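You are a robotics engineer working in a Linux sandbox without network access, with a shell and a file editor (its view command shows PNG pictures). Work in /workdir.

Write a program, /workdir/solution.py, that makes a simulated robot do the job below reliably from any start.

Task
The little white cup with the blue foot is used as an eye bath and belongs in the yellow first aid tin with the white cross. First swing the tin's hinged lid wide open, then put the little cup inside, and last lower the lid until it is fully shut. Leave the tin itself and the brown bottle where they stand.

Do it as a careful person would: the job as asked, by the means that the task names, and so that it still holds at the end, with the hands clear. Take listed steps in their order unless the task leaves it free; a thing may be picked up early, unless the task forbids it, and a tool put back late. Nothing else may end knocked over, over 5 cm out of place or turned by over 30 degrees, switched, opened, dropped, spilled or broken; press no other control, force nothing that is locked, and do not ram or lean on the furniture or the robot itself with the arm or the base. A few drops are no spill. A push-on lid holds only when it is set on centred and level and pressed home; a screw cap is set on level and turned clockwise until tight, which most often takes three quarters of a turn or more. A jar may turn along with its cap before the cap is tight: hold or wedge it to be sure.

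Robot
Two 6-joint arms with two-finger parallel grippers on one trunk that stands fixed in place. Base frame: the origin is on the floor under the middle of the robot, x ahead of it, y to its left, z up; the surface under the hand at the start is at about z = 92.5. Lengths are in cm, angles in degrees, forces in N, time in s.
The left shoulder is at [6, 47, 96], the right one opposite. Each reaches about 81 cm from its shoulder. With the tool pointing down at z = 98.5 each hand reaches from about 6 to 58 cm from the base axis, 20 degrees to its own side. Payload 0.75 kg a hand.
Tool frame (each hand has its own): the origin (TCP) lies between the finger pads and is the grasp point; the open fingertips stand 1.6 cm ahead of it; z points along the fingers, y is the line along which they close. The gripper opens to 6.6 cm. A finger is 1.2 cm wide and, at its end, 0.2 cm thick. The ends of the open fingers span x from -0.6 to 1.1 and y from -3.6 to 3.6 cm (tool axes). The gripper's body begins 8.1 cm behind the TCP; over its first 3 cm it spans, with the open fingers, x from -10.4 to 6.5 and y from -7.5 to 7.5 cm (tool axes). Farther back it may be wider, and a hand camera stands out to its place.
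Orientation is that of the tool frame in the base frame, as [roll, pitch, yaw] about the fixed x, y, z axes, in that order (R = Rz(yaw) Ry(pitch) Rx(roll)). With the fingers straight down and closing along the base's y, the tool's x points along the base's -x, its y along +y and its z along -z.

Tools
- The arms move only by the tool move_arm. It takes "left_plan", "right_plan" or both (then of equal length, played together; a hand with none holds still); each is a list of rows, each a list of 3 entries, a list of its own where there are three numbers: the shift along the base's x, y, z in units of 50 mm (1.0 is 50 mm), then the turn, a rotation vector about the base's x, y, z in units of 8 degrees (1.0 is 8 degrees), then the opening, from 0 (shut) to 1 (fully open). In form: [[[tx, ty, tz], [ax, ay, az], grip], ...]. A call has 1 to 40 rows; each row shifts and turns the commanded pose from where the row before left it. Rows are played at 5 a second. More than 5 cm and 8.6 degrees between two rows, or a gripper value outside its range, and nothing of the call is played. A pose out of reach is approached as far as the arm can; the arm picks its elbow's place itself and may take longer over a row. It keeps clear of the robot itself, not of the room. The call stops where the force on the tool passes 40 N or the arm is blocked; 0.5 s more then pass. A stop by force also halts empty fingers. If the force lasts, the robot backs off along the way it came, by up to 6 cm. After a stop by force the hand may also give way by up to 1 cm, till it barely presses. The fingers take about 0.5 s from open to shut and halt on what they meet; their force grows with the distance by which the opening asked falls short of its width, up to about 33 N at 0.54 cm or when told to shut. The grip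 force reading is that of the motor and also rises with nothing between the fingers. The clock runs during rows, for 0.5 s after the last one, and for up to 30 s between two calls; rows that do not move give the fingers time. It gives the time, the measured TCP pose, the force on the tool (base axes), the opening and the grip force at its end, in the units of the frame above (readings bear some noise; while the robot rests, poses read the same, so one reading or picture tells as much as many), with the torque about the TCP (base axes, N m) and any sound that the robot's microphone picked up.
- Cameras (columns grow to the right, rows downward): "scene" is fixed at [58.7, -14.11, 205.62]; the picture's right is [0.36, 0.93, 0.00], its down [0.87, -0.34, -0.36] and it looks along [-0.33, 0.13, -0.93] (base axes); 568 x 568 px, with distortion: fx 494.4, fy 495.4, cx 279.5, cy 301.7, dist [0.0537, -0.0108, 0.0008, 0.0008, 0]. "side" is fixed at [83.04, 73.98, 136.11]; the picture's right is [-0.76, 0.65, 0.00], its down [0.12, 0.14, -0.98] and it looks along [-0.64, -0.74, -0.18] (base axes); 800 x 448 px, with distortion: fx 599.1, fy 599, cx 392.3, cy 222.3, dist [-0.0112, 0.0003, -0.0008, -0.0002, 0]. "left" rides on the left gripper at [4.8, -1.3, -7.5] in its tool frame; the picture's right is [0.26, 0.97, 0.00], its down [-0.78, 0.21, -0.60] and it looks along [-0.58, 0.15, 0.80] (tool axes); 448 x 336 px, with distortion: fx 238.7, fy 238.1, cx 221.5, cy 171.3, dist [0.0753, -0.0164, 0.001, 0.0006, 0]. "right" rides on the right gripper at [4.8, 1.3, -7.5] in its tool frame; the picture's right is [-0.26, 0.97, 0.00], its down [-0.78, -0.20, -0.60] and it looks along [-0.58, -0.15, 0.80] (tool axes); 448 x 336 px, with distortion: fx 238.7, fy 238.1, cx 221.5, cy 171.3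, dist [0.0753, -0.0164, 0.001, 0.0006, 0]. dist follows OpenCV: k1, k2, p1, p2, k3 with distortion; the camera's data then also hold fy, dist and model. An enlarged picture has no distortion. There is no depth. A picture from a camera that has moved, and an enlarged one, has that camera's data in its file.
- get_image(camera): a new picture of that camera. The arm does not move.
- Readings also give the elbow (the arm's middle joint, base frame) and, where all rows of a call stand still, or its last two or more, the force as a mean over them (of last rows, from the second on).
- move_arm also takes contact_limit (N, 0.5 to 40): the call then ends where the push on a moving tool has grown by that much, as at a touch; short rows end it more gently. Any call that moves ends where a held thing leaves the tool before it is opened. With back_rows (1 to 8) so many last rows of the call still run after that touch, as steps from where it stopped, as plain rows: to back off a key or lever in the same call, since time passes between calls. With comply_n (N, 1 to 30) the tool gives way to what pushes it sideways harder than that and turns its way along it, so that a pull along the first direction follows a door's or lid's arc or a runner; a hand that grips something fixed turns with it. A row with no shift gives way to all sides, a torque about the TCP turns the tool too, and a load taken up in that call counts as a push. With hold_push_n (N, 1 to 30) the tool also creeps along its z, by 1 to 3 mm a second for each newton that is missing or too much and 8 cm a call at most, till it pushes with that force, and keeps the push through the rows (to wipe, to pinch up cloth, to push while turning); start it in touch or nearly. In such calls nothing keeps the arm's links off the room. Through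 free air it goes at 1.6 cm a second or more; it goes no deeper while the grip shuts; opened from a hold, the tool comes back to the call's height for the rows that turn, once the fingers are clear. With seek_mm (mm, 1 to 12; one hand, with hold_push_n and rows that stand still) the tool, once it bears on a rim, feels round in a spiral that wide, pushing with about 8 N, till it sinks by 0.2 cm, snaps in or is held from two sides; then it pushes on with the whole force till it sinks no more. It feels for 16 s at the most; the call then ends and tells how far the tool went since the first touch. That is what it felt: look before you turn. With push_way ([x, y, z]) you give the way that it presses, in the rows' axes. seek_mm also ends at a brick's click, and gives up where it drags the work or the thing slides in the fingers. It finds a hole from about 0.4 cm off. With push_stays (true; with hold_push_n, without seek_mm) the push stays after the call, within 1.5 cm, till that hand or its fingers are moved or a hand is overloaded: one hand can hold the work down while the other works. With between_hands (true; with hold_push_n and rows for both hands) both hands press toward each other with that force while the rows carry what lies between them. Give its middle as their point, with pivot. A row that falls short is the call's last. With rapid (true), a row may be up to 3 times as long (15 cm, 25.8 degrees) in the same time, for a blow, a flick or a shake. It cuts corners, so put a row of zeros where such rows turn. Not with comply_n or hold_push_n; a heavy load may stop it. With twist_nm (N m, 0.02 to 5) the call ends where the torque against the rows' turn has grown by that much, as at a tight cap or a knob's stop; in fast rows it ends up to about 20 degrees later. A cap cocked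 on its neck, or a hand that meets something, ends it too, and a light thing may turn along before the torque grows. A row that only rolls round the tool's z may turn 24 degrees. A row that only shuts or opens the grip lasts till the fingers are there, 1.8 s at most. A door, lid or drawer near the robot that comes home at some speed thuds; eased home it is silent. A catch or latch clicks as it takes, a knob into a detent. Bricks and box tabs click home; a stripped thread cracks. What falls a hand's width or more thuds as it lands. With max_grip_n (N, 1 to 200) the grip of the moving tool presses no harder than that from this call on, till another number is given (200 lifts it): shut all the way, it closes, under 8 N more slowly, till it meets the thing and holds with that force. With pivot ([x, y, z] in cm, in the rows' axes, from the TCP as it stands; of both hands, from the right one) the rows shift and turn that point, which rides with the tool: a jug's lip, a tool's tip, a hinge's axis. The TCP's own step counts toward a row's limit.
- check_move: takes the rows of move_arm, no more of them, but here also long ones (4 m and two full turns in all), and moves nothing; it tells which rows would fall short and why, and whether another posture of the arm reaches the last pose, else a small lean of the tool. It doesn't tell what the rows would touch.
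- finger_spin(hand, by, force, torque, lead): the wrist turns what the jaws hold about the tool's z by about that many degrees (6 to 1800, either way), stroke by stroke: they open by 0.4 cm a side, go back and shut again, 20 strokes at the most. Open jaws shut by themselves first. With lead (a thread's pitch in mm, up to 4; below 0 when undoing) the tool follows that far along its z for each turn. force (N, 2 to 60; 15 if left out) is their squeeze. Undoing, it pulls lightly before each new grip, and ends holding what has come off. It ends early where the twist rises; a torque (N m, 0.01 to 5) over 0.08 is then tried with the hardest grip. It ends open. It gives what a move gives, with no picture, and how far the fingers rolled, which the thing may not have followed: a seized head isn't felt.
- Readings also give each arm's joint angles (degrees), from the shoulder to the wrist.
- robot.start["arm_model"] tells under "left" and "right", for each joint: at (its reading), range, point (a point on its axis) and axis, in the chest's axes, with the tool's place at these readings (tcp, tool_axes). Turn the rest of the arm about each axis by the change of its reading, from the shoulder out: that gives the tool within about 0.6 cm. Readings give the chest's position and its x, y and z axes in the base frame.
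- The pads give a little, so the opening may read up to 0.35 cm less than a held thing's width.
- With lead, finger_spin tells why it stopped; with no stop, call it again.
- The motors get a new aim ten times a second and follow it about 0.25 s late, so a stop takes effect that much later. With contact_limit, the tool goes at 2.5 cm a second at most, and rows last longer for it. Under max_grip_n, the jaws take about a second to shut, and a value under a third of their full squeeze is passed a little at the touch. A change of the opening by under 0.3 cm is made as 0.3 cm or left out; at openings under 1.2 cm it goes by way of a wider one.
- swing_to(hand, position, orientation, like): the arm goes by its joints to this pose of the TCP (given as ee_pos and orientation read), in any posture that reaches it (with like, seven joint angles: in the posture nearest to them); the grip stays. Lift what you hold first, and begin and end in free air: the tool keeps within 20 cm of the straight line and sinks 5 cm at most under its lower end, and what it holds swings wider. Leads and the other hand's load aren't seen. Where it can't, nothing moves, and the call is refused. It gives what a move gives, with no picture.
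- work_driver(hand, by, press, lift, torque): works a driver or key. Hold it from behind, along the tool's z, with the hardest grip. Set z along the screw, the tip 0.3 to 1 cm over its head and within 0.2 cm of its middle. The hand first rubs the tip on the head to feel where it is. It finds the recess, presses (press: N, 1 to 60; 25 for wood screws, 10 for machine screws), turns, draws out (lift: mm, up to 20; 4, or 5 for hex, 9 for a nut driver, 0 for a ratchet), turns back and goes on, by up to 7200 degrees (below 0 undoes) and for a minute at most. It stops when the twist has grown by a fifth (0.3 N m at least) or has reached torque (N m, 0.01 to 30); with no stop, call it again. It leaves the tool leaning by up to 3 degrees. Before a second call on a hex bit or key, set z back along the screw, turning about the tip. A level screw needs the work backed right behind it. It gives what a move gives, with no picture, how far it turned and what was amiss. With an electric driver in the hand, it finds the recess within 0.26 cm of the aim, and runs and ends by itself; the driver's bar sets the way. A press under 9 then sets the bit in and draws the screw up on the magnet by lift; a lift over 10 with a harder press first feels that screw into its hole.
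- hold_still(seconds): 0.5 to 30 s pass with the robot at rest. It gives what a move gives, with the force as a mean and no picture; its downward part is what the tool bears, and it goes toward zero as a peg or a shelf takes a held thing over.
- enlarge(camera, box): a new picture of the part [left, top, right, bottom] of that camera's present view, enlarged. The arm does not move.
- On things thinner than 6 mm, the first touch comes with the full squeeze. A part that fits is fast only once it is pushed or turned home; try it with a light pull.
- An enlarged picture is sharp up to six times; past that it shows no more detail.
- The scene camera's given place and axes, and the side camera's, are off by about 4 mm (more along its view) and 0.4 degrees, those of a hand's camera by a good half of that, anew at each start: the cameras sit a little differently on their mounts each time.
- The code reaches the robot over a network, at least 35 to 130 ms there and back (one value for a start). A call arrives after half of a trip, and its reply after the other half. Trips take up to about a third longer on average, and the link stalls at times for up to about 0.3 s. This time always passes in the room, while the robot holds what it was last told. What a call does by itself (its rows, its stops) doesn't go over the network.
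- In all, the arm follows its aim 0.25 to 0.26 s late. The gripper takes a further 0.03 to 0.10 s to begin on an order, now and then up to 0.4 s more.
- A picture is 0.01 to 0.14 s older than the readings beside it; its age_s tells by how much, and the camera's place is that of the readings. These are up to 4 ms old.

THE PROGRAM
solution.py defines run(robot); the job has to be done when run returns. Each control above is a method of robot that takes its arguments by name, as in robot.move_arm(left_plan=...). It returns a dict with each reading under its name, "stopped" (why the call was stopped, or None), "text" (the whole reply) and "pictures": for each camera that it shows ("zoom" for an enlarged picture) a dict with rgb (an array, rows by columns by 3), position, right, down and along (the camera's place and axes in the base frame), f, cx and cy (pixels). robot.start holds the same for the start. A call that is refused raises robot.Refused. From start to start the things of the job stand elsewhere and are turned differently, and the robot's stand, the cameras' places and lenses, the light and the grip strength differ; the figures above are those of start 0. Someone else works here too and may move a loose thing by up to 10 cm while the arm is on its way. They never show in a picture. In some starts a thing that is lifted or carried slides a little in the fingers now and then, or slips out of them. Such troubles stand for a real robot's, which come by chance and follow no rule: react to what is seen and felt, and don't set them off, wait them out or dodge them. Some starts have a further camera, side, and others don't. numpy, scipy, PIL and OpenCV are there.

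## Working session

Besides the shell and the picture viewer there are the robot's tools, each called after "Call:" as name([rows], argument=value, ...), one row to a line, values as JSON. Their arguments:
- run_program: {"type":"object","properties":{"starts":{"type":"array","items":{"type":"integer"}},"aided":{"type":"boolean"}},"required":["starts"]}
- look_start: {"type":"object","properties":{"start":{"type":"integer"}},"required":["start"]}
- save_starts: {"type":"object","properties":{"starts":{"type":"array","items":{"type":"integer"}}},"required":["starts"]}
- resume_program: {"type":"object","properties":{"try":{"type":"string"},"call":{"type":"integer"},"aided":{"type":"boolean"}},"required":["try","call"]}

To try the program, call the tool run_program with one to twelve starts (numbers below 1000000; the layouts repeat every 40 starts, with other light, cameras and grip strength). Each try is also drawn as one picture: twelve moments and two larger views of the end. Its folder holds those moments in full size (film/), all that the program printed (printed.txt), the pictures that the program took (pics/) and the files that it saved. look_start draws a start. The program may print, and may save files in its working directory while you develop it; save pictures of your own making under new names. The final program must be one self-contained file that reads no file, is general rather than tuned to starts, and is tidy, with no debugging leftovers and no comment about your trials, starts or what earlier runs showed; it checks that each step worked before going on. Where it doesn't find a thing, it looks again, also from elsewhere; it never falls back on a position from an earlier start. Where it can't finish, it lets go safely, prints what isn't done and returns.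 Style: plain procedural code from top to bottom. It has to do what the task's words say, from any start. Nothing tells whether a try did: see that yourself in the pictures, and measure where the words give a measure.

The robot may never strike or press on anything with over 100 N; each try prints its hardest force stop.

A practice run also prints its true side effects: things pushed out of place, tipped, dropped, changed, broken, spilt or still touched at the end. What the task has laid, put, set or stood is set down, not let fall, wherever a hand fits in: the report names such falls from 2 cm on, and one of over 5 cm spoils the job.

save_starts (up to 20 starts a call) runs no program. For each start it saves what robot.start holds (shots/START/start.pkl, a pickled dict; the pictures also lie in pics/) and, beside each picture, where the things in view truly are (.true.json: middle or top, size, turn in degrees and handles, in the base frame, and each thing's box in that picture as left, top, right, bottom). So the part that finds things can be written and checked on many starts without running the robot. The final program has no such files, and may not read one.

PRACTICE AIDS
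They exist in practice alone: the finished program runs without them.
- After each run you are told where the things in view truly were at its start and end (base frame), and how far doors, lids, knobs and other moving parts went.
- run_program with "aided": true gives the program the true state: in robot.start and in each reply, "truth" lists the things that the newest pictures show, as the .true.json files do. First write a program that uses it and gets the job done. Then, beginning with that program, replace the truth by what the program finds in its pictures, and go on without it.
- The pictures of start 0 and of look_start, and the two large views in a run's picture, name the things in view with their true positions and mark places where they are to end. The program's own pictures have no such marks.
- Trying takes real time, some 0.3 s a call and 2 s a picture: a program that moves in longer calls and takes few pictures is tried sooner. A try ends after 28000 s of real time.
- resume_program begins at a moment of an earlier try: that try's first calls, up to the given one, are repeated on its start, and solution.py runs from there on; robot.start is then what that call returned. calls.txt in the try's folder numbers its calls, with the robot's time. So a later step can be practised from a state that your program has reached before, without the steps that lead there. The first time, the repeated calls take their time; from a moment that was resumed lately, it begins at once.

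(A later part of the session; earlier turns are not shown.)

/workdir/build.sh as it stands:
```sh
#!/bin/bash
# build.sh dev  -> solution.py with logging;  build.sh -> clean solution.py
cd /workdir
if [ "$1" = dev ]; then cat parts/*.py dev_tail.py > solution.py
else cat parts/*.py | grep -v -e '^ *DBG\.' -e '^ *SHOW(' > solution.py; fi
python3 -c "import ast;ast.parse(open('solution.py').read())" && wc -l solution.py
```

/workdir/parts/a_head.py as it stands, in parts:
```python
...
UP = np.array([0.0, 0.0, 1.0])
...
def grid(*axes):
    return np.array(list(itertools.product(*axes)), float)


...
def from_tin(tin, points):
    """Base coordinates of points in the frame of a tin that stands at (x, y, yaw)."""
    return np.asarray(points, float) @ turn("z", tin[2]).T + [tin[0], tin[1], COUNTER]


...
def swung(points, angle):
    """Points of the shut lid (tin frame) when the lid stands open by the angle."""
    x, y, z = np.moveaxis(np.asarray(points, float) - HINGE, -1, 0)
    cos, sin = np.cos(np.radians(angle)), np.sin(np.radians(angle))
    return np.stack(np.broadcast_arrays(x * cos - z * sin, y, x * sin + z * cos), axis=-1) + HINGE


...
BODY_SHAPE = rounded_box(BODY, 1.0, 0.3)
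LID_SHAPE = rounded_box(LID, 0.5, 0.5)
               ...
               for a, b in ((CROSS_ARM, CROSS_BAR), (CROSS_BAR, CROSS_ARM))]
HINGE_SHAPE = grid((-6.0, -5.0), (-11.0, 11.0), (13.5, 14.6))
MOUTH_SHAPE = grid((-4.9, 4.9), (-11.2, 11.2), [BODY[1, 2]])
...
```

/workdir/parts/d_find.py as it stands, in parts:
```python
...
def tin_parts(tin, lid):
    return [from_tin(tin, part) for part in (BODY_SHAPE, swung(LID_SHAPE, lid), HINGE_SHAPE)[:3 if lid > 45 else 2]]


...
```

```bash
                if "lid" in key: val, tol = (t["now"],), [20 if 16 < t["now"] < 85 else 1.5]
                elif key == "egg cup": val, tol = (*t["centre"], t.get("tilt") or 0), [1.5, 1.5, 1.5, 8]
                elif key in ("first aid tin", "medicine bottle"): val, tol = (*t["centre"], t.get("tilt") or 0, t["yaw"] if "tin" in key else 0), [.25, .25, .15, .9, 1.5]
                else: continue
                old = LOG["truth"].get(key)
                if old is None or (np.abs(np.subtract(old, val)) > (tol if name == "move_arm" and "creep" in _STACK else 0.05)).any():
                    print("    TRUE", key, val, f"#{LOG['calls']}"); LOG["truth"][key] = val
            if name == "move_arm":
                LOG["last"] = {k: v for k, v in out.items() if k not in ("pictures", "truth")}
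                LOG["moves"].append((kw, dict(LOG["last"], truth=out.get("truth"), call=LOG["calls"])))
                extra = [l for l in out["text"].split("\n") if l and not l.startswith(("time", "left_", "right_", "chest", "left joints allow", "right joints allow"))]
                if extra or out["stopped"]: print("    NOTE", out["time"], out["stopped"], " / ".join(extra)[:300], f"#{LOG['calls']}")
                LOG["time"] = out.get("time")
            if name in ("get_image", "enlarge"):
                LOG["fits"].append(dict({k: v for k, v in out.items() if k != "text"}, reading=LOG["last"], call=LOG["calls"]))
            return out
        return call
_STACK = []
def _trace(name):
    f = globals()[name]
    def g(*a, **k):
        n0 = len(LOG["moves"]); d0 = len(DBG); t0 = _time.process_time(); _STACK.append(name)
        try: out = f(*a, **k)
        except Unfinished as e:
            print(f"{name} RAISED {e} t={LOG.get('time')} #{LOG['calls']}", DBG[d0:] if name.startswith("plan") else ""); raise
        finally: _STACK.pop()
        txt = ""
        if name in ("plan_opening", "plan_shutting"): txt = f"cost {DBG[-1]:.1f} {min(DBG[d0:-1], key=lambda d: d[-2])}"
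        if name == "plan_look": txt = f"cost {DBG[-1]:.1f} {out[0]} {out[1]} {_hpr(out[2])}"
        if name == "plan_carrying": txt = f"cost {DBG[-1]:.1f} {out[0]} grip {_hpr(out[1][1])} spin {out[2]} seats {len(out[3])} {out[3][0][0]}"
        if name == "plan_lowering":
            if "plan_carrying" in _STACK: return out
            txt = f"cost {out[0]:.1f} {DBG[-1]} foot {out[3][0][-1]}"
        if name == "plan_staging": txt = f"offset {out - a[3]} room {clearance(a[0], np.vstack([placed(a[5], out, a[4]), arm_balls(a[1], out, a[4])]), a[0]['lid'])[0]:.1f}"
        if name == "creep":
            ax = np.broadcast_to(a[3], (len(a[2]), 3, 3))[-1]; off = off_by(a[0], a[1], *reading_for(a[0], a[1], a[2][-1], ax))
            txt = f"off {off:.2f} at {a[2][-1]} {_hpr(ax)}"
            if len(a[2]) == 1 and a[4] < 1.6 and a[5] == 0.5 and off < 0.5: return out
        if name == "travel": txt = f"{a[2]} off {off_by(a[0], a[2], a[3], a[4]):.2f} at {a[3]} {_hpr(a[4])}"
        if name == "set_gap": txt = f"{out}"
        if name == "survey": r = a[1]; txt = f"tin {r['tin']} lid {r['lid']:.1f} cup {r['cup']} inside {r['cup inside']} bottle {r['bottle']} spots {len(r['free spots'])}"
        print(f"{'' if name in _TOP else ' '}{name} t={LOG.get('time')} #{LOG['calls']} +{len(LOG['moves']) - n0} cpu {_time.process_time() - t0:.0f} {txt}")
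        return out
    globals()[name] = g
def _hpr(A):
    z = A[:, 2]; h = np.degrees(np.arctan2(z[1], z[0])); p = np.degrees(np.arcsin(np.clip(-z[2], -1, 1)))
    M = aim(h, p, 0).T @ A
    return f"hpr({h:.0f},{p:.0f},{np.degrees(np.arctan2(M[1, 0], M[0, 0])):.0f})"
_TOP = "survey open_lid pick_cup set_cup_down shut_lid".split()
for _n in list(globals()):
    if _n in _TOP + "creep travel set_gap".split() or _n.startswith("plan_") and _n != "plan_travel": _trace(_n)
_run = run
def run(robot):
    try: _run(_Robot(robot))
    except Exception: print(traceback.format_exc()[-1200:])
    pickle.dump({k: LOG[k] for k in ("moves", "fits")}, open("log.pkl", "wb"))
E
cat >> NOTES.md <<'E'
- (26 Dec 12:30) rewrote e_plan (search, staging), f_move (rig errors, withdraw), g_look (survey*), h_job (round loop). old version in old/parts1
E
./build.sh dev
```

```text
1548 solution.py
```

```bash
cd /workdir; python3 - <<'E'
p='parts/a_head.py';s=open(p).read()
s=s.replace("HINGE_SHAPE = grid((-6.0, -5.0), (-11.0, 11.0), (13.5, 14.6))","HINGE_SHAPE = grid((-5.4, -4.9), (-11.0, 11.0), [13.5])")
open(p,'w').write(s)
p='parts/d_find.py';s=open(p).read()
s=s.replace('''    return [from_tin(tin, part) for part in (BODY_SHAPE, swung(LID_SHAPE, lid), HINGE_SHAPE)[:3 if lid > 45 else 2]]''','''    hinge = np.vstack([HINGE_SHAPE, swung(HINGE_SHAPE + 1.2 * UP, lid)])
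    return [from_tin(tin, part) for part in (BODY_SHAPE, swung(LID_SHAPE, lid), hinge)]''')
open(p,'w').write(s)
E
./build.sh dev; cat t_find.py
```

```text
1549 solution.py
from calib import *
W={}
for s in range(60):
    d=pickle.load(open(f'shots/{s}/start.pkl','rb'));t=dev.truth(s)
    v=make_view(d['pictures']['scene']);hide_robot(v,d)
    tin=find_tin(v,0);cup=find_cup(v);b=find_bottle(v)
    bare=bare_counter(v,tin_parts(tin,0)+(cup_parts(*cup_frame(cup)) if cup is not None else [])+(bottle_parts(b) if b is not None else []))
    W[s]=dict(tin=np.r_[t['tin'][:2],t['yaw']],cup=np.r_[t['cup'][:2],0,0],bottle=b,bare=bare)
pickle.dump(W,open('worlds.pkl','wb'))
```

Call:
run_program(starts=[24,8,19,14], aided=true)

```text
start 24: the program ran to its end; ended at 255 s after 214 calls; force stops 1, the hardest at 40 N; side effects: none; picture: runs/011_start24/film.png
truly, at the start (base frame, cm): first aid tin lid middle [52.6, 24.0, 107.8], turned to -0.0 degrees (shut 0.0, open 100.0); egg cup middle [46.9, 1.9, 95.1], turned -109.0 degrees; first aid tin middle [52.7, 24.0, 99.5], turned -83.0 degrees
truly, at the end (base frame, cm): first aid tin lid middle [52.8, 23.9, 107.8], turned to -0.0 degrees (shut 0.0, open 100.0); egg cup middle [52.9, 23.3, 102.5], turned -93.0 degrees; first aid tin middle [52.9, 24.0, 99.5], turned -83.0 degrees; bandage roll middle [52.1, 30.9, 96.4]; bandage roll middle [52.9, 23.9, 96.4]; bandage roll middle [53.8, 17.0, 96.4]
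truly, parts that move: first aid tin lid turns from 0 (shut) to 100 (open) degrees: -0 at the start, -0 to 96 on the way, -0 at the end; kitchen light switch turns from 0 (shut) to 90 (open) degrees: 0 at the start, 0 to 0 on the way, 0 at the end
n the tool passed its limit at 40 N (the readings are from after the stop); the commanded pose is now the measured one #201
creep RAISED the left arm was stopped (stopped in row 1 (left hand): the force on the tool passed its limit at 40 N (the readings are from after the stop); the commanded pose is now the measured one) t=219.1 #201 
shut_lid RAISED the left arm was stopped (stopped in row 1 (left hand): the force on the tool passed its limit at 40 N (the readings are from after the stop); the commanded pose is now the measured one) t=219.1 #201 
Trouble: the left arm was stopped (stopped in row 1 (left hand): the force on the tool passed its limit at 40 N (the readings are from after the stop); the commanded pose is now the measured one)
 plan_staging t=219.1 #201 +0 cpu 1 offset [ 0.16 -0.08  4.09] room 5.0
    NOTE 221.1 None stops so far: 1, the hardest at 40 N #202
    NOTE 221.8 None stops so far: 1, the hardest at 40 N #203
 creep t=221.8 #203 +2 cpu 0 off 0.10 at [ 47.72  33.56 115.57] hpr(-84,30,14)
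    TRUE first aid tin lid (-0.0,) #204
    TRUE egg cup (52.9, 23.3, 102.5, 2) #204
    TRUE first aid tin (52.9, 24.0, 99.5, 0, -83.0) #204
    NOTE 228.3 None stops so far: 1, the hardest at 40 N #204
    NOTE 229.1 None stops so far: 1, the hardest at 40 N #205
 travel t=229.1 #205 +2 cpu 0 left off 0.20 at [ 30.04  46.97 115.8 ] hpr(166,90,166)
    NOTE 230.8 None stops so far: 1, the hardest at 40 N #206
 set_gap t=230.8 #206 +1 cpu 0 6.6
  FIT 21 find [ 52.26  23.   186.37  -0.94   0.    -0.    -0.  ] share 0.99 187/189 sd [0.2 0.2 0.3 1.7 0.1 0.1 0.1] #207
 plan_look t=230.8 #207 +0 cpu 0 cost 0.0 right [ 49.72   2.89 110.88] hpr(45,30,-90)
    NOTE 240.7 None stops so far: 1, the hardest at 40 N #208
    NOTE 241.6 None stops so far: 1, the hardest at 40 N #209
    NOTE 242.3 None stops so far: 1, the hardest at 40 N #210
 travel t=242.3 #210 +3 cpu 0 right off 0.17 at [ 49.72   2.89 110.88] hpr(45,30,-90)
  FIT 22 tin [ 0.52 -1.99  0.45  1.61  0.9   0.05 -1.33] share 0.93 125/134 sd [0.4 0.5 0.4 0.3 0.2 0.3 1.2] #211
survey t=242.3 #211 +6 cpu 4 tin [ 52.26  23.   186.37] lid 0.0 cup None inside True bottle [60.87 -8.55] spots 31
    NOTE 253.5 None stops so far: 1, the hardest at 40 N #212
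    NOTE 254.4 None stops so far: 1, the hardest at 40 N #213
    NOTE 255.2 None stops so far: 1, the hardest at 40 N #214
 travel t=255.2 #214 +3 cpu 0 right off 0.33 at [ 30.04 -46.95 115.81] hpr(161,90,162)
The cup is in the tin and the lid is shut.

start 8: the program ran to its end; ended at 1331 s after 830 calls; force stops 5, the hardest at 43 N; side effects: none; picture: runs/011_start8/film.png
truly, at the start (base frame, cm): first aid tin lid middle [52.9, 3.1, 107.8], turned to -0.0 degrees (shut 0.0, open 100.0); egg cup middle [36.7, -18.9, 95.1], turned -64.0 degrees; first aid tin middle [52.8, 3.1, 99.5], turned 85.0 degrees; medicine bottle middle [57.0, -23.3, 101.0], turned -90.0 degrees
truly, at the end (base frame, cm): first aid tin lid middle [44.9, 3.2, 112.3], turned to 85.7 degrees (shut 0.0, open 100.0); egg cup middle [36.9, 29.4, 95.1], turned -43.0 degrees; first aid tin middle [51.2, 3.4, 99.5], turned 92.0 degrees; medicine bottle middle [57.0, -23.3, 101.0], turned -90.0 degrees
truly, parts that move: first aid tin lid turns from 0 (shut) to 100 (open) degrees: -0 at the start, -0 to 85.7 on the way, 85.7 at the end; toaster lever slides from 0 (shut) to 72 (open) mm: -0 at the start, -0 to -0 on the way, -0 at the end
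 #804
    TRUE egg cup (36.6, 29.5, 96.0, 1) #805
    NOTE 1299.2 None stops so far: 5, the hardest at 43 N #805
    TRUE egg cup (36.6, 29.5, 95.7, 1) #806
    NOTE 1300.0 None stops so far: 5, the hardest at 43 N #806
    TRUE egg cup (36.7, 29.4, 95.5, 1) #807
    NOTE 1300.8 None stops so far: 5, the hardest at 43 N #807
    TRUE egg cup (36.7, 29.5, 95.2, 1) #808
    NOTE 1301.7 None stops so far: 5, the hardest at 43 N #808
    TRUE egg cup (36.7, 29.5, 95.1, 0) #809
    NOTE 1302.5 None stops so far: 5, the hardest at 43 N #809
    TRUE egg cup (36.8, 29.4, 95.1, 0) #810
    NOTE 1303.3 None stops so far: 5, the hardest at 43 N #810
    NOTE 1304.1 None stops so far: 5, the hardest at 43 N #811
    TRUE egg cup (36.9, 29.4, 95.1, 0) #812
    NOTE 1304.9 None stops so far: 5, the hardest at 43 N #812
    NOTE 1305.8 None stops so far: 5, the hardest at 43 N #813
    heights [98.91 98.58 98.4  98.11 97.87 97.57 97.36 97.08 96.99 96.98 96.99 96.98 96.95]
    NOTE 1306.6 None stops so far: 5, the hardest at 43 N #814
    NOTE 1308.6 None stops so far: 5, the hardest at 43 N #815
 set_gap t=1308.6 #815 +1 cpu 0 6.55
    NOTE 1309.4 None stops so far: 5, the hardest at 43 N #816
    NOTE 1310.3 None stops so far: 5, the hardest at 43 N #817
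    NOTE 1311.1 None stops so far: 5, the hardest at 43 N #818
    NOTE 1311.9 None stops so far: 5, the hardest at 43 N #819
    NOTE 1312.7 None stops so far: 5, the hardest at 43 N #820
    NOTE 1313.6 None stops so far: 5, the hardest at 43 N #821
    NOTE 1314.4 None stops so far: 5, the hardest at 43 N #822
    NOTE 1315.2 None stops so far: 5, the hardest at 43 N #823
    NOTE 1316.0 None stops so far: 5, the hardest at 43 N #824
    NOTE 1316.8 None stops so far: 5, the hardest at 43 N #825
    NOTE 1317.7 None stops so far: 5, the hardest at 43 N #826
 creep t=1317.7 #826 +11 cpu 0 off 0.14 at [ 35.61  30.1  103.35] hpr(3,39,-180)
 plan_staging t=1317.7 #826 +0 cpu 2 offset [ 0.04 -0.22  0.57] room 5.0
    NOTE 1320.1 None stops so far: 5, the hardest at 43 N #827
 creep t=1320.1 #827 +1 cpu 0 off 0.13 at [ 35.72  29.89 103.83] hpr(3,39,-179)
set_cup_down t=1320.1 #827 +52 cpu 10 
    NOTE 1329.3 None stops so far: 5, the hardest at 43 N #828
    NOTE 1330.5 None stops so far: 5, the hardest at 43 N #829
    NOTE 1331.3 None stops so far: 5, the hardest at 43 N #830
 travel t=1331.3 #830 +3 cpu 1 left off 0.57 at [ 30.03  47.03 115.85] hpr(-166,90,-166)
Not done: putting the cup into the tin, shutting the lid

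start 19: the program ran to its end; ended at 512 s after 331 calls; force stops 0; side effects: none; picture: runs/011_start19/film.png
truly, at the start (base frame, cm): first aid tin lid middle [47.0, 12.6, 107.8], turned to -0.0 degrees (shut 0.0, open 100.0); egg cup middle [51.7, -8.9, 95.1], turned 92.0 degrees; first aid tin middle [47.1, 12.6, 99.5], turned -89.0 degrees; medicine bottle middle [57.0, -22.7, 101.0], turned -90.0 degrees
truly, at the end (base frame, cm): first aid tin lid middle [47.0, 12.6, 107.8], turned to -0.0 degrees (shut 0.0, open 100.0); egg cup middle [47.3, 13.1, 102.5], turned 112.0 degrees; first aid tin middle [47.2, 12.6, 99.5], turned -89.0 degrees; bandage roll middle [47.0, 19.6, 96.4]; medicine bottle middle [57.0, -22.7, 101.0], turned -90.0 degrees; bandage roll middle [47.2, 12.6, 96.4]
truly, parts that move: first aid tin lid turns from 0 (shut) to 100 (open) degrees: -0 at the start, -0 to 96.9 on the way, -0 at the end; toaster lever slides from 0 (shut) to 72 (open) mm: -0 at the start, -0 to -0 on the way, -0 at the end; dishwasher program dial turns from 0 (shut) to 240 (open) degrees: 0 at the start, 0 to 0 on the way, 0 at the end
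,-169)
  FIT 41 find [ 46.82  11.75 180.77  95.9    0.     0.    -0.  ] share 0.88 148/169 sd [0.2 0.2 0.2 0.4 0.1 0.1 0.1] #276
survey t=433.8 #276 +2 cpu 1 tin [ 46.82  11.75 180.77] lid 95.9 cup None inside True bottle [ 51.37 -22.9 ] spots 20
 plan_shutting t=433.8 #276 +0 cpu 1 cost 1.6 ('left', np.float64(1.6092198908901267), array([-10.  , -96.58,   0.36, -17.32,  30.35]))
 plan_staging t=433.8 #276 +0 cpu 1 offset [-4.2   3.31  1.57] room 5.0
 travel t=445.0 #278 +2 cpu 0 left off 0.16 at [ 54.49  30.75 118.51] hpr(-97,0,-17)
  FIT 42 tin [-4.51  0.94  0.24  0.12 -0.16 -0.   95.77] share 0.89 31/36 sd [1.8 2.  0.9 0.6 1.  0.8 1.4] #279
 set_gap t=447.0 #280 +1 cpu 0 0.0
 creep t=449.3 #283 +3 cpu 0 off 0.10 at [ 58.69  27.45 116.94] hpr(-97,0,-17)
  FIT 43 tin [-4.73  1.01  0.14  0.23 -0.21 -0.07 96.21] share 0.30 12/40 sd [0.7 1.  0.6 0.3 0.4 0.3 1.3] #284
    TRUE first aid tin lid (94.8,) #290
    TRUE first aid tin lid (87.1,) #291
    TRUE first aid tin lid (62.0,) #295
    TRUE first aid tin lid (40.3,) #298
    TRUE first aid tin lid (15.6,) #301
    TRUE first aid tin lid (13.0,) #302
    TRUE first aid tin lid (9.3,) #304
    TRUE first aid tin lid (7.8,) #305
    TRUE first aid tin lid (6.1,) #306
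    TRUE first aid tin lid (4.3,) #307
    TRUE first aid tin lid (1.9,) #308
    TRUE first aid tin lid (0.2,) #309
    TRUE first aid tin lid (-0.0,) #311
    heights [109.38 109.36 109.37 109.36 109.36 109.36]
 creep t=475.9 #319 +2 cpu 0 off 0.21 at [ 43.63  24.6  113.42] hpr(-97,30,-17)
 plan_staging t=475.9 #319 +0 cpu 1 offset [-0.11 -0.03  2.04] room 5.0
 creep t=477.8 #320 +1 cpu 0 off 0.26 at [ 43.37  24.58 115.57] hpr(-96,31,-17)
shut_lid t=477.8 #320 +42 cpu 5 
 travel t=484.9 #322 +2 cpu 0 left off 0.20 at [ 30.02  47.03 115.81] hpr(-169,89,-169)
 set_gap t=486.9 #323 +1 cpu 0 6.59
  FIT 44 find [ 46.9   11.88 180.8   -1.26  -0.    -0.01  -0.  ] share 0.70 169/241 sd [0.2 0.2 0.3 1.1 0.1 0.1 0.1] #324
 plan_look t=486.9 #324 +0 cpu 0 cost 0.0 right [ 38.22  -6.19 112.1 ] hpr(30,-0,-135)
 travel t=498.8 #327 +3 cpu 0 right off 0.25 at [ 38.22  -6.19 112.1 ] hpr(30,-0,-135)
  FIT 45 tin [ 1.68 -0.15 -0.6   0.64 -0.11 -0.28 -0.06] share 0.85 103/108 33/53 sd [0.4 0.6 0.4 0.3 0.2 0.3 1.4] #328
survey t=498.8 #328 +6 cpu 4 tin [ 46.9   11.88 180.8 ] lid 0.0 cup None inside True bottle [ 51.37 -22.9 ] spots 20
 travel t=511.8 #331 +3 cpu 0 right off 0.45 at [ 30.07 -46.95 115.81] hpr(166,90,166)
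The cup is in the tin and the lid is shut.

start 14: the program ran to its end; ended at 1343 s after 525 calls; force stops 0; side effects: none; picture: runs/011_start14/film.png
truly, at the start (base frame, cm): first aid tin lid middle [58.9, 13.0, 107.8], turned to -0.0 degrees (shut 0.0, open 100.0); egg cup middle [62.9, -10.8, 95.1], turned -89.0 degrees; first aid tin middle [58.8, 12.9, 99.5], turned 117.0 degrees; glass carafe middle [70.0, -55.0, 106.0], turned -90.0 degrees; toaster cancel button middle [68.0, -42.5, 96.1], slid to -0.0 (shut 0.0, open 0.2); toaster lever middle [71.0, -33.9, 104.7], slid to -0.0 (shut 0.0, open 7.2)
truly, at the end (base frame, cm): first aid tin lid middle [52.1, 9.3, 112.2], turned to 93.6 degrees (shut 0.0, open 100.0); egg cup middle [56.7, 10.1, 95.0], turned 26.0 degrees; first aid tin middle [58.2, 12.8, 99.5], turned 119.0 degrees; glass carafe middle [70.0, -55.0, 106.0], turned -90.0 degrees; toaster cancel button middle [68.0, -42.5, 96.1], slid to -0.0 (shut 0.0, open 0.2); bandage roll middle [53.4, 16.5, 95.1]; toaster lever middle [71.0, -33.9, 104.7], slid to -0.0 (shut 0.0, open 7.2)
truly, parts that move: first aid tin lid turns from 0 (shut) to 100 (open) degrees: -0 at the start, -0 to 93.6 on the way, 93.6 at the end; toaster cancel button slides from 0 (shut) to 2 (open) mm: -0 at the start, -0 to -0 on the way, -0 at the end; toaster lever slides from 0 (shut) to 72 (open) mm: -0 at the start, -0 to -0 on the way, -0 at the end; kitchen light switch turns from 0 (shut) to 90 (open) degrees: 0 at the start, 0 to 0 on the way, 0 at the end; toaster browning dial turns from 0 (shut) to 250 (open) degrees: 100 at the start, 100 to 100 on the way, 100 at the end
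ind [58.65 12.44 29.41 94.83 -0.    0.02  0.  ] share 0.98 141/144 sd [0.2 0.2 0.4 0.7 0.1 0.1 0.1] #493
    inside 0.05532421
 plan_look t=1246.4 #494 +0 cpu 0 cost 1.1 left [ 57.3   21.91 120.87] hpr(-60,30,-180)
 travel t=1256.4 #496 +2 cpu 0 left off 0.52 at [ 57.3   21.91 120.87] hpr(-60,30,-180)
  FIT 81 tin [ 1.02  0.94 -1.44 -0.97  0.27  0.09 93.78] share 0.57 140/184 13/88 sd [0.5 0.7 0.3 0.4 0.2 0.2 1. ] #497
    inside 0.059917357
 plan_look t=1256.4 #497 +0 cpu 0 cost 0.0 right [ 35.76 -23.   123.85] hpr(90,60,135)
 travel t=1266.0 #499 +2 cpu 0 left off 0.19 at [ 30.02  46.95 115.77] hpr(-180,90,-180)
 travel t=1273.8 #502 +3 cpu 0 right off 0.53 at [ 35.76 -23.   123.85] hpr(90,60,135)
  FIT 82 tin [ 1.37  1.79 -1.1   0.04  0.31  0.22 94.83] share 1.00 43/43 0/0 sd [0.9 1.1 0.9 1.1 1.1 1.  1.5] #503
 plan_look t=1273.8 #503 +0 cpu 0 cost 0.0 left [ 35.81  23.03 123.88] hpr(-90,60,-135)
 travel t=1282.1 #505 +2 cpu 0 right off 0.31 at [ 30.07 -47.02 115.8 ] hpr(-166,90,-166)
 travel t=1288.9 #507 +2 cpu 0 left off 0.28 at [ 35.81  23.03 123.88] hpr(-90,60,-135)
  FIT 83 tin [ 1.6   0.68 -0.23 -0.39  0.39 -0.41 94.87] share 0.93 81/83 0/4 sd [0.7 0.8 0.6 0.8 0.6 0.4 1.5] #508
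 plan_look t=1288.9 #508 +0 cpu 0 cost 0.2 right [ 37.14  -5.07 122.51] hpr(0,30,-180)
 travel t=1297.2 #510 +2 cpu 0 left off 0.21 at [ 30.02  46.95 115.77] hpr(-180,90,-180)
 travel t=1310.6 #514 +4 cpu 0 right off 0.18 at [ 37.14  -5.07 122.51] hpr(0,30,-180)
  FIT 84 tin [ 1.48  3.37 -2.43 -1.2   0.3  -0.05 94.78] share 0.99 79/80 0/0 sd [0.4 0.6 0.9 0.5 0.6 0.4 1.3] #515
 plan_look t=1310.6 #515 +0 cpu 0 cost 0.0 right [ 43.12 -45.29 124.81] hpr(-45,45,-180)
 travel t=1318.9 #517 +2 cpu 0 right off 0.35 at [ 43.12 -45.29 124.81] hpr(-45,45,-180)
  FIT 85 tin [ 0.    0.    0.    0.    0.    0.   94.83] share 0.00 0/0 0/0 sd [3.5 3.5 3.5 1.2 1.2 1.  1.5] #518
 plan_look t=1318.9 #518 +0 cpu 0 cost 0.0 left [ 43.05  45.26 124.81] hpr(45,45,-180)
 travel t=1327.7 #520 +2 cpu 0 right off 0.28 at [ 30.07 -47.02 115.8 ] hpr(-166,90,-166)
 travel t=1334.6 #522 +2 cpu 0 left off 0.34 at [ 43.05  45.26 124.81] hpr(45,45,-180)
  FIT 86 tin [ 0.25  0.15  4.52  0.02 -0.03  0.01 94.83] share 0.40 0/4 0/0 sd [2.1 3.1 3.5 1.2 1.2 1.  1.5] #523
survey RAISED the cup is nowhere to be seen t=1334.6 #523 
Trouble: the cup is nowhere to be seen
 travel t=1342.5 #525 +2 cpu 0 left off 0.22 at [ 30.02  46.95 115.77] hpr(-180,90,-180)
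Not done: putting the cup into the tin, shutting the lid
```

```bash
cd /workdir; sed -i 's/"right joints allow"))\]/"right joints allow", "stops so far"))]/' dev_tail.py; cat > p.sh <<'E'
#!/bin/bash
# p.sh run [from to]
grep -v -e "None stops so far" -e '^ plan_staging' runs/$1/printed.txt | sed -e 's/np.float64//g; s/array//g; s/ cpu [0-9]*//; s/(the readings are.*//; s/  */ /g' | cut -c1-170 | sed -n "${2:-1},${3:-\$}p"
E
chmod +x p.sh; ./p.sh 011_start24 | head -120
```

```text
 TRUE first aid tin lid (-0.0,) #1
 TRUE egg cup (46.9, 1.9, 95.1, 0) #1
 TRUE first aid tin (52.7, 24.0, 99.5, 0, -83.0) #1
 FIT 1 find [ 52.02 23.01 186.37 -0. 0. 0. -0. ] share 0.99 186/188 sd [0.2 0.2 0.3 0. 0.1 0.1 0.1] #1
 plan_look t=None #2 +0 cost 0.0 left [ 34.15 20.85 115.95] hpr(30,75,45)
 TRUE medicine bottle (62.0, -7.6, 101.0, 0, 0) #3
 travel t=6.2 #4 +2 left off 0.13 at [ 34.15 20.85 115.95] hpr(30,75,45)
 FIT 2 tin [-0.09 -2.46 0.06 0.97 0.86 -0.64 0. ] share 0.99 111/112 sd [0.6 0.7 0.6 0.5 0.6 0.3 0. ] #5
survey t=6.2 #6 +2 tin [ 52.02 23.01 186.37] lid 0.0 cup [45.86 1.06 -0.01 0. ] inside False bottle [60.87 -8.55] spots 29
 plan_opening t=6.2 #6 +0 cost 0.0 ('left', -1, (1.8577622547872952e-06), ([-0.4 , -0.46, 8.02, 0. ]))
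 travel t=19.1 #8 +2 left off 0.18 at [ 35.37 31.26 104.02] hpr(6,8,90)
 FIT 3 tin [-0.43 -2.12 -4.79 1.9 1.21 0.28 -0. ] share 0.88 99/111 62/72 sd [0.2 0.6 0.4 0.1 0.3 0.4 0. ] #9
 creep t=24.9 #16 +7 off 0.12 at [ 43. 21.56 106.63] hpr(6,8,90)
 FIT 4 tin [ 0.08 -2.58 -4.55 2.03 1.48 0.18 -0. ] share 0.86 74/101 89/89 sd [0.2 0.3 0.4 0.1 0.2 0.1 0. ] #17
 creep t=28.8 #22 +5 off 0.09 at [ 44.78 21.75 107.49] hpr(6,8,90)
 FIT 5 tin [ 0.33 -2.53 -4.32 1.93 1.6 0.14 -0. ] share 0.83 78/107 60/60 sd [0.2 0.5 0.4 0.1 0.2 0.2 0. ] #23
 TRUE first aid tin (53.0, 24.0, 99.5, 0, -83.0) #37
 TRUE first aid tin lid (3.2,) #45
 TRUE first aid tin lid (5.9,) #47
 TRUE first aid tin lid (7.5,) #48
 TRUE first aid tin lid (11.4,) #50
 TRUE first aid tin lid (13.7,) #51
 creep t=49.8 #51 +28 off 0.05 at [ 45.96 21.88 112.6 ] hpr(6,8,90)
 FIT 6 tin [ 0.58 -2.69 -4.35 2.05 1.5 0.02 13.45] share 0.84 95/117 18/18 sd [0.2 0.6 0.6 0.1 0.2 0.3 0.4] #52
 TRUE first aid tin lid (35.4,) #59
 TRUE first aid tin lid (55.7,) #63
 TRUE first aid tin lid (78.3,) #68
 TRUE first aid tin lid (87.7,) #70
 TRUE first aid tin lid (91.8,) #71
 TRUE first aid tin lid (95.8,) #72
 creep t=72.9 #80 +1 off 0.12 at [ 51.99 22.53 120.2 ] hpr(6,8,90)
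open_lid t=72.9 #80 +70 
 TRUE first aid tin lid (96.0,) #81
 travel t=81.1 #82 +2 left off 0.45 at [ 30.04 46.97 115.8 ] hpr(166,90,166)
 FIT 7 find [ 52.03 23.02 186.1 95.94 -0. -0. -0. ] share 1.00 133/133 sd [0.2 0.2 0.3 0.4 0.1 0.1 0.1] #83
survey t=81.1 #84 +2 tin [ 52.03 23.02 186.1 ] lid 95.9 cup [45.86 1.06 -0.85 0. ] inside False bottle [60.87 -8.54] spots 29
 plan_carrying t=81.1 #84 +0 cost 0.4 left grip hpr(180,60,180) spin 170 seats 3 [51.29 29.98 99.9 ]
 travel t=100.3 #86 +2 left off 0.70 at [ 41.7 1.95 103.96] hpr(-11,60,180)
 FIT 8 cup [-0.22 -2.59 0.05 2.01 1.84 -0.14] share 0.97 67/69 sd [1.1 1.1 2.8 0.5 0.9 0.3] #87
 creep t=107.3 #96 +9 off 0.27 at [ 43.59 1.5 100.25] hpr(-11,60,180)
 FIT 9 cup [-0.06 -2.4 -0. 2.06 1.85 -0.18] share 1.00 80/80 sd [1.3 1.1 1.6 0.4 0.5 0.3] #97
 creep t=111.3 #102 +5 off 0.24 at [45.31 1.17 97.22] hpr(-11,60,180)
 FIT 10 cup [-0.21 -2.29 -0.02 2.13 1.85 -0.14] share 0.99 100/101 sd [1.3 1.2 1.5 0.4 0.4 0.2] #103
 creep t=112.2 #104 +1 off 0.17 at [45.31 1.17 97.22] hpr(-11,60,180)
 TRUE egg cup (47.0, 1.9, 95.4, 0) #105
 set_gap t=113.8 #105 +1 4.34
 TRUE egg cup (47.0, 2.0, 98.4, 0) #107
 creep t=116.2 #108 +3 off 0.28 at [ 45.31 1.17 102.22] hpr(-11,60,180)
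 TRUE egg cup (47.0, 2.1, 100.0, 0) #109
 FIT 11 grip [ 0.52 -0.07 -0.06 0.05 -0.08] share 0.99 68/70 sd [3.4 2.6 0. 0. 0. ] #109
 creep t=118.2 #110 +1 off 0.61 at [ 44.97 1.31 103.15] hpr(-11,60,179)
pick_cup t=118.2 #110 +22 
 plan_lowering t=118.2 #110 +0 cost 0.3 ('left', (0.28551354567392273), ([ 0.33, 1.15, 186.45, -4.31, 0.1 , 0.01, 0.01, 0.24, -0.29, 0.1 , -0.12])) foot [ 52.04 23.03 100
 TRUE egg cup (50.7, 25.0, 118.0, 1) #111
 TRUE egg cup (51.1, 25.5, 114.9, 3) #112
 TRUE egg cup (51.1, 25.5, 114.8, 3) #113
 TRUE egg cup (50.8, 25.5, 116.1, 2) #114
 travel t=133.1 #114 +4 left off 0.12 at [ 50.4 25.84 117.53] hpr(6,64,180)
 TRUE egg cup (50.8, 25.6, 116.1, 2) #115
 FIT 12 grip [-0.02 -0.23 -0.07 0.04 -0.11] share 0.99 68/69 sd [3.3 2.7 0. 0. 0. ] #115
 FIT 13 tin [-0.39 -2.09 -0.54 1.26 0.67 0.02 96.44] share 0.97 64/66 8/8 sd [1.3 0.8 0.5 0.4 0.9 0.2 1.4] #115
 TRUE egg cup (51.3, 24.9, 114.5, 3) #118
 TRUE egg cup (52.4, 24.1, 112.6, 4) #120
 creep t=138.7 #121 +6 off 0.31 at [ 52.09 22.82 113.33] hpr(7,64,-180)
 TRUE egg cup (53.0, 23.3, 111.7, 3) #122
 FIT 14 grip [-0.01 -0.2 0.01 -0. 0.08] share 1.00 70/70 sd [3.4 2.7 0. 0. 0. ] #122
 FIT 15 tin [-0.46 -2.06 -0.59 1.46 0.78 -0.17 96.22] share 0.88 54/61 13/15 sd [0.5 0.5 0.3 0.3 0.3 0.1 1.4] #122
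 TRUE egg cup (53.3, 23.1, 110.1, 4) #123
 TRUE egg cup (52.9, 23.3, 108.3, 4) #128
 creep t=144.1 #129 +7 off 0.18 at [ 52.01 22.88 109.16] hpr(7,64,-179)
 TRUE egg cup (53.0, 23.4, 107.0, 4) #130
 FIT 16 grip [-0.88 0.17 0.01 -0.03 0. ] share 0.99 68/70 sd [3.3 2.7 0. 0. 0. ] #130
 FIT 17 tin [-0.45 -2.2 -0.46 1.54 0.92 -0.2 95.94] share 0.83 36/42 22/28 sd [0.6 0.6 0.4 0.3 0.3 0.1 1.5] #130
 TRUE egg cup (52.9, 23.4, 105.0, 5) #137
 TRUE egg cup (53.1, 23.6, 102.5, 5) #141
 creep t=155.8 #145 +15 off 0.16 at [ 51.94 22.96 104.93] hpr(7,65,-179)
 TRUE egg cup (52.9, 23.4, 102.5, 2) #146
 set_gap t=157.3 #146 +1 5.7
 creep t=164.0 #155 +9 off 0.10 at [ 52.03 22.88 111.3 ] hpr(7,65,-179)
 creep t=165.9 #156 +1 off 0.25 at [ 51.5 22.88 112.65] hpr(7,65,-179)
set_cup_down t=165.9 #156 +43 
 travel t=177.5 #159 +3 left off 0.36 at [ 30.04 46.97 115.8 ] hpr(166,90,166)
 set_gap t=179.1 #160 +1 6.6
 FIT 18 find [ 52.03 23.02 186.11 95.94 0. -0. -0. ] share 1.00 133/133 sd [0.2 0.2 0.3 0.4 0.1 0.1 0.1] #161
 inside 0.8020453
survey t=179.1 #162 +4 tin [ 52.03 23.02 186.11] lid 95.9 cup None inside True bottle [60.87 -8.55] spots 34
 plan_shutting t=179.1 #162 +0 cost 3.1 ('left', (3.0702346652942563), ([-10. , -85.34, 0. , 12.3 , 31.23]))
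 travel t=191.0 #164 +2 left off 0.32 at [ 55.85 44.17 114.57] hpr(-85,-0,12)
 FIT 19 tin [ 0.95 1.15 -3.86 -0.16 -0.06 0.04 95.73] share 0.87 39/76 sd [2.8 1.6 2. 1. 0.3 1. 1.4] #165
 set_gap t=193.0 #166 +1 0.0
 creep t=196.0 #170 +4 off 0.12 at [ 61.63 39.74 116.91] hpr(-85,-0,12)
 FIT 20 tin [ 0.94 1.14 -3.8 -0.17 -0.05 0.05 95.92] share 0.10 6/60 sd [0.9 1. 0.8 0.3 0.4 0.4 1.4] #171
 TRUE first aid tin lid (89.2,) #176
 TRUE first aid tin lid (63.7,) #180
 TRUE first aid tin lid (37.1,) #184
 TRUE first aid tin lid (9.1,) #188
 TRUE first aid tin lid (7.2,) #189
 TRUE first aid tin lid (5.1,) #190
 TRUE first aid tin lid (2.9,) #191
 TRUE first aid tin lid (0.8,) #192
 NOTE 219.1 stopped in row 1 (left hand): the force on the tool passed its limit at 40 N 
creep RAISED the left arm was stopped (stopped in row 1 (left hand): the force on the tool passed its limit at 40 N 
shut_lid RAISED the left arm was stopped (stopped in row 1 (left hand): the force on the tool passed its limit at 40 N 
Trouble: the left arm was stopped (stopped in row 1 (left hand): the force on the tool passed its limit at 40 N 
 creep t=221.8 #203 +2 off 0.10 at [ 47.72 33.56 115.57] hpr(-84,30,14)
 TRUE first aid tin lid (-0.0,) #204
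 TRUE egg cup (52.9, 23.3, 102.5, 2) #204
 TRUE first aid tin (52.9, 24.0, 99.5, 0, -83.0) #204
 travel t=229.1 #205 +2 left off 0.20 at [ 30.04 46.97 115.8 ] hpr(166,90,166)
 set_gap t=230.8 #206 +1 6.6
 FIT 21 find [ 52.26 23. 186.37 -0.94 0. -0. -0. ] share 0.99 187/189 sd [0.2 0.2 0.3 1.7 0.1 0.1 0.1] #207
 plan_look t=230.8 #207 +0 cost 0.0 right [ 49.72 2.89 110.88] hpr(45,30,-90)
 travel t=242.3 #210 +3 right off 0.17 at [ 49.72 2.89 110.88] hpr(45,30,-90)
 FIT 22 tin [ 0.52 -1.99 0.45 1.61 0.9 0.05 -1.33] share 0.93 125/134 sd [0.4 0.5 0.4 0.3 0.2 0.3 1.2] #211
survey t=242.3 #211 +6 tin [ 52.26 23. 186.37] lid 0.0 cup None inside True bottle [60.87 -8.55] spots 31
 travel t=255.2 #214 +3 right off 0.33 at [ 30.04 -46.95 115.81] hpr(161,90,162)
The cup is in the tin and the lid is shut.
```

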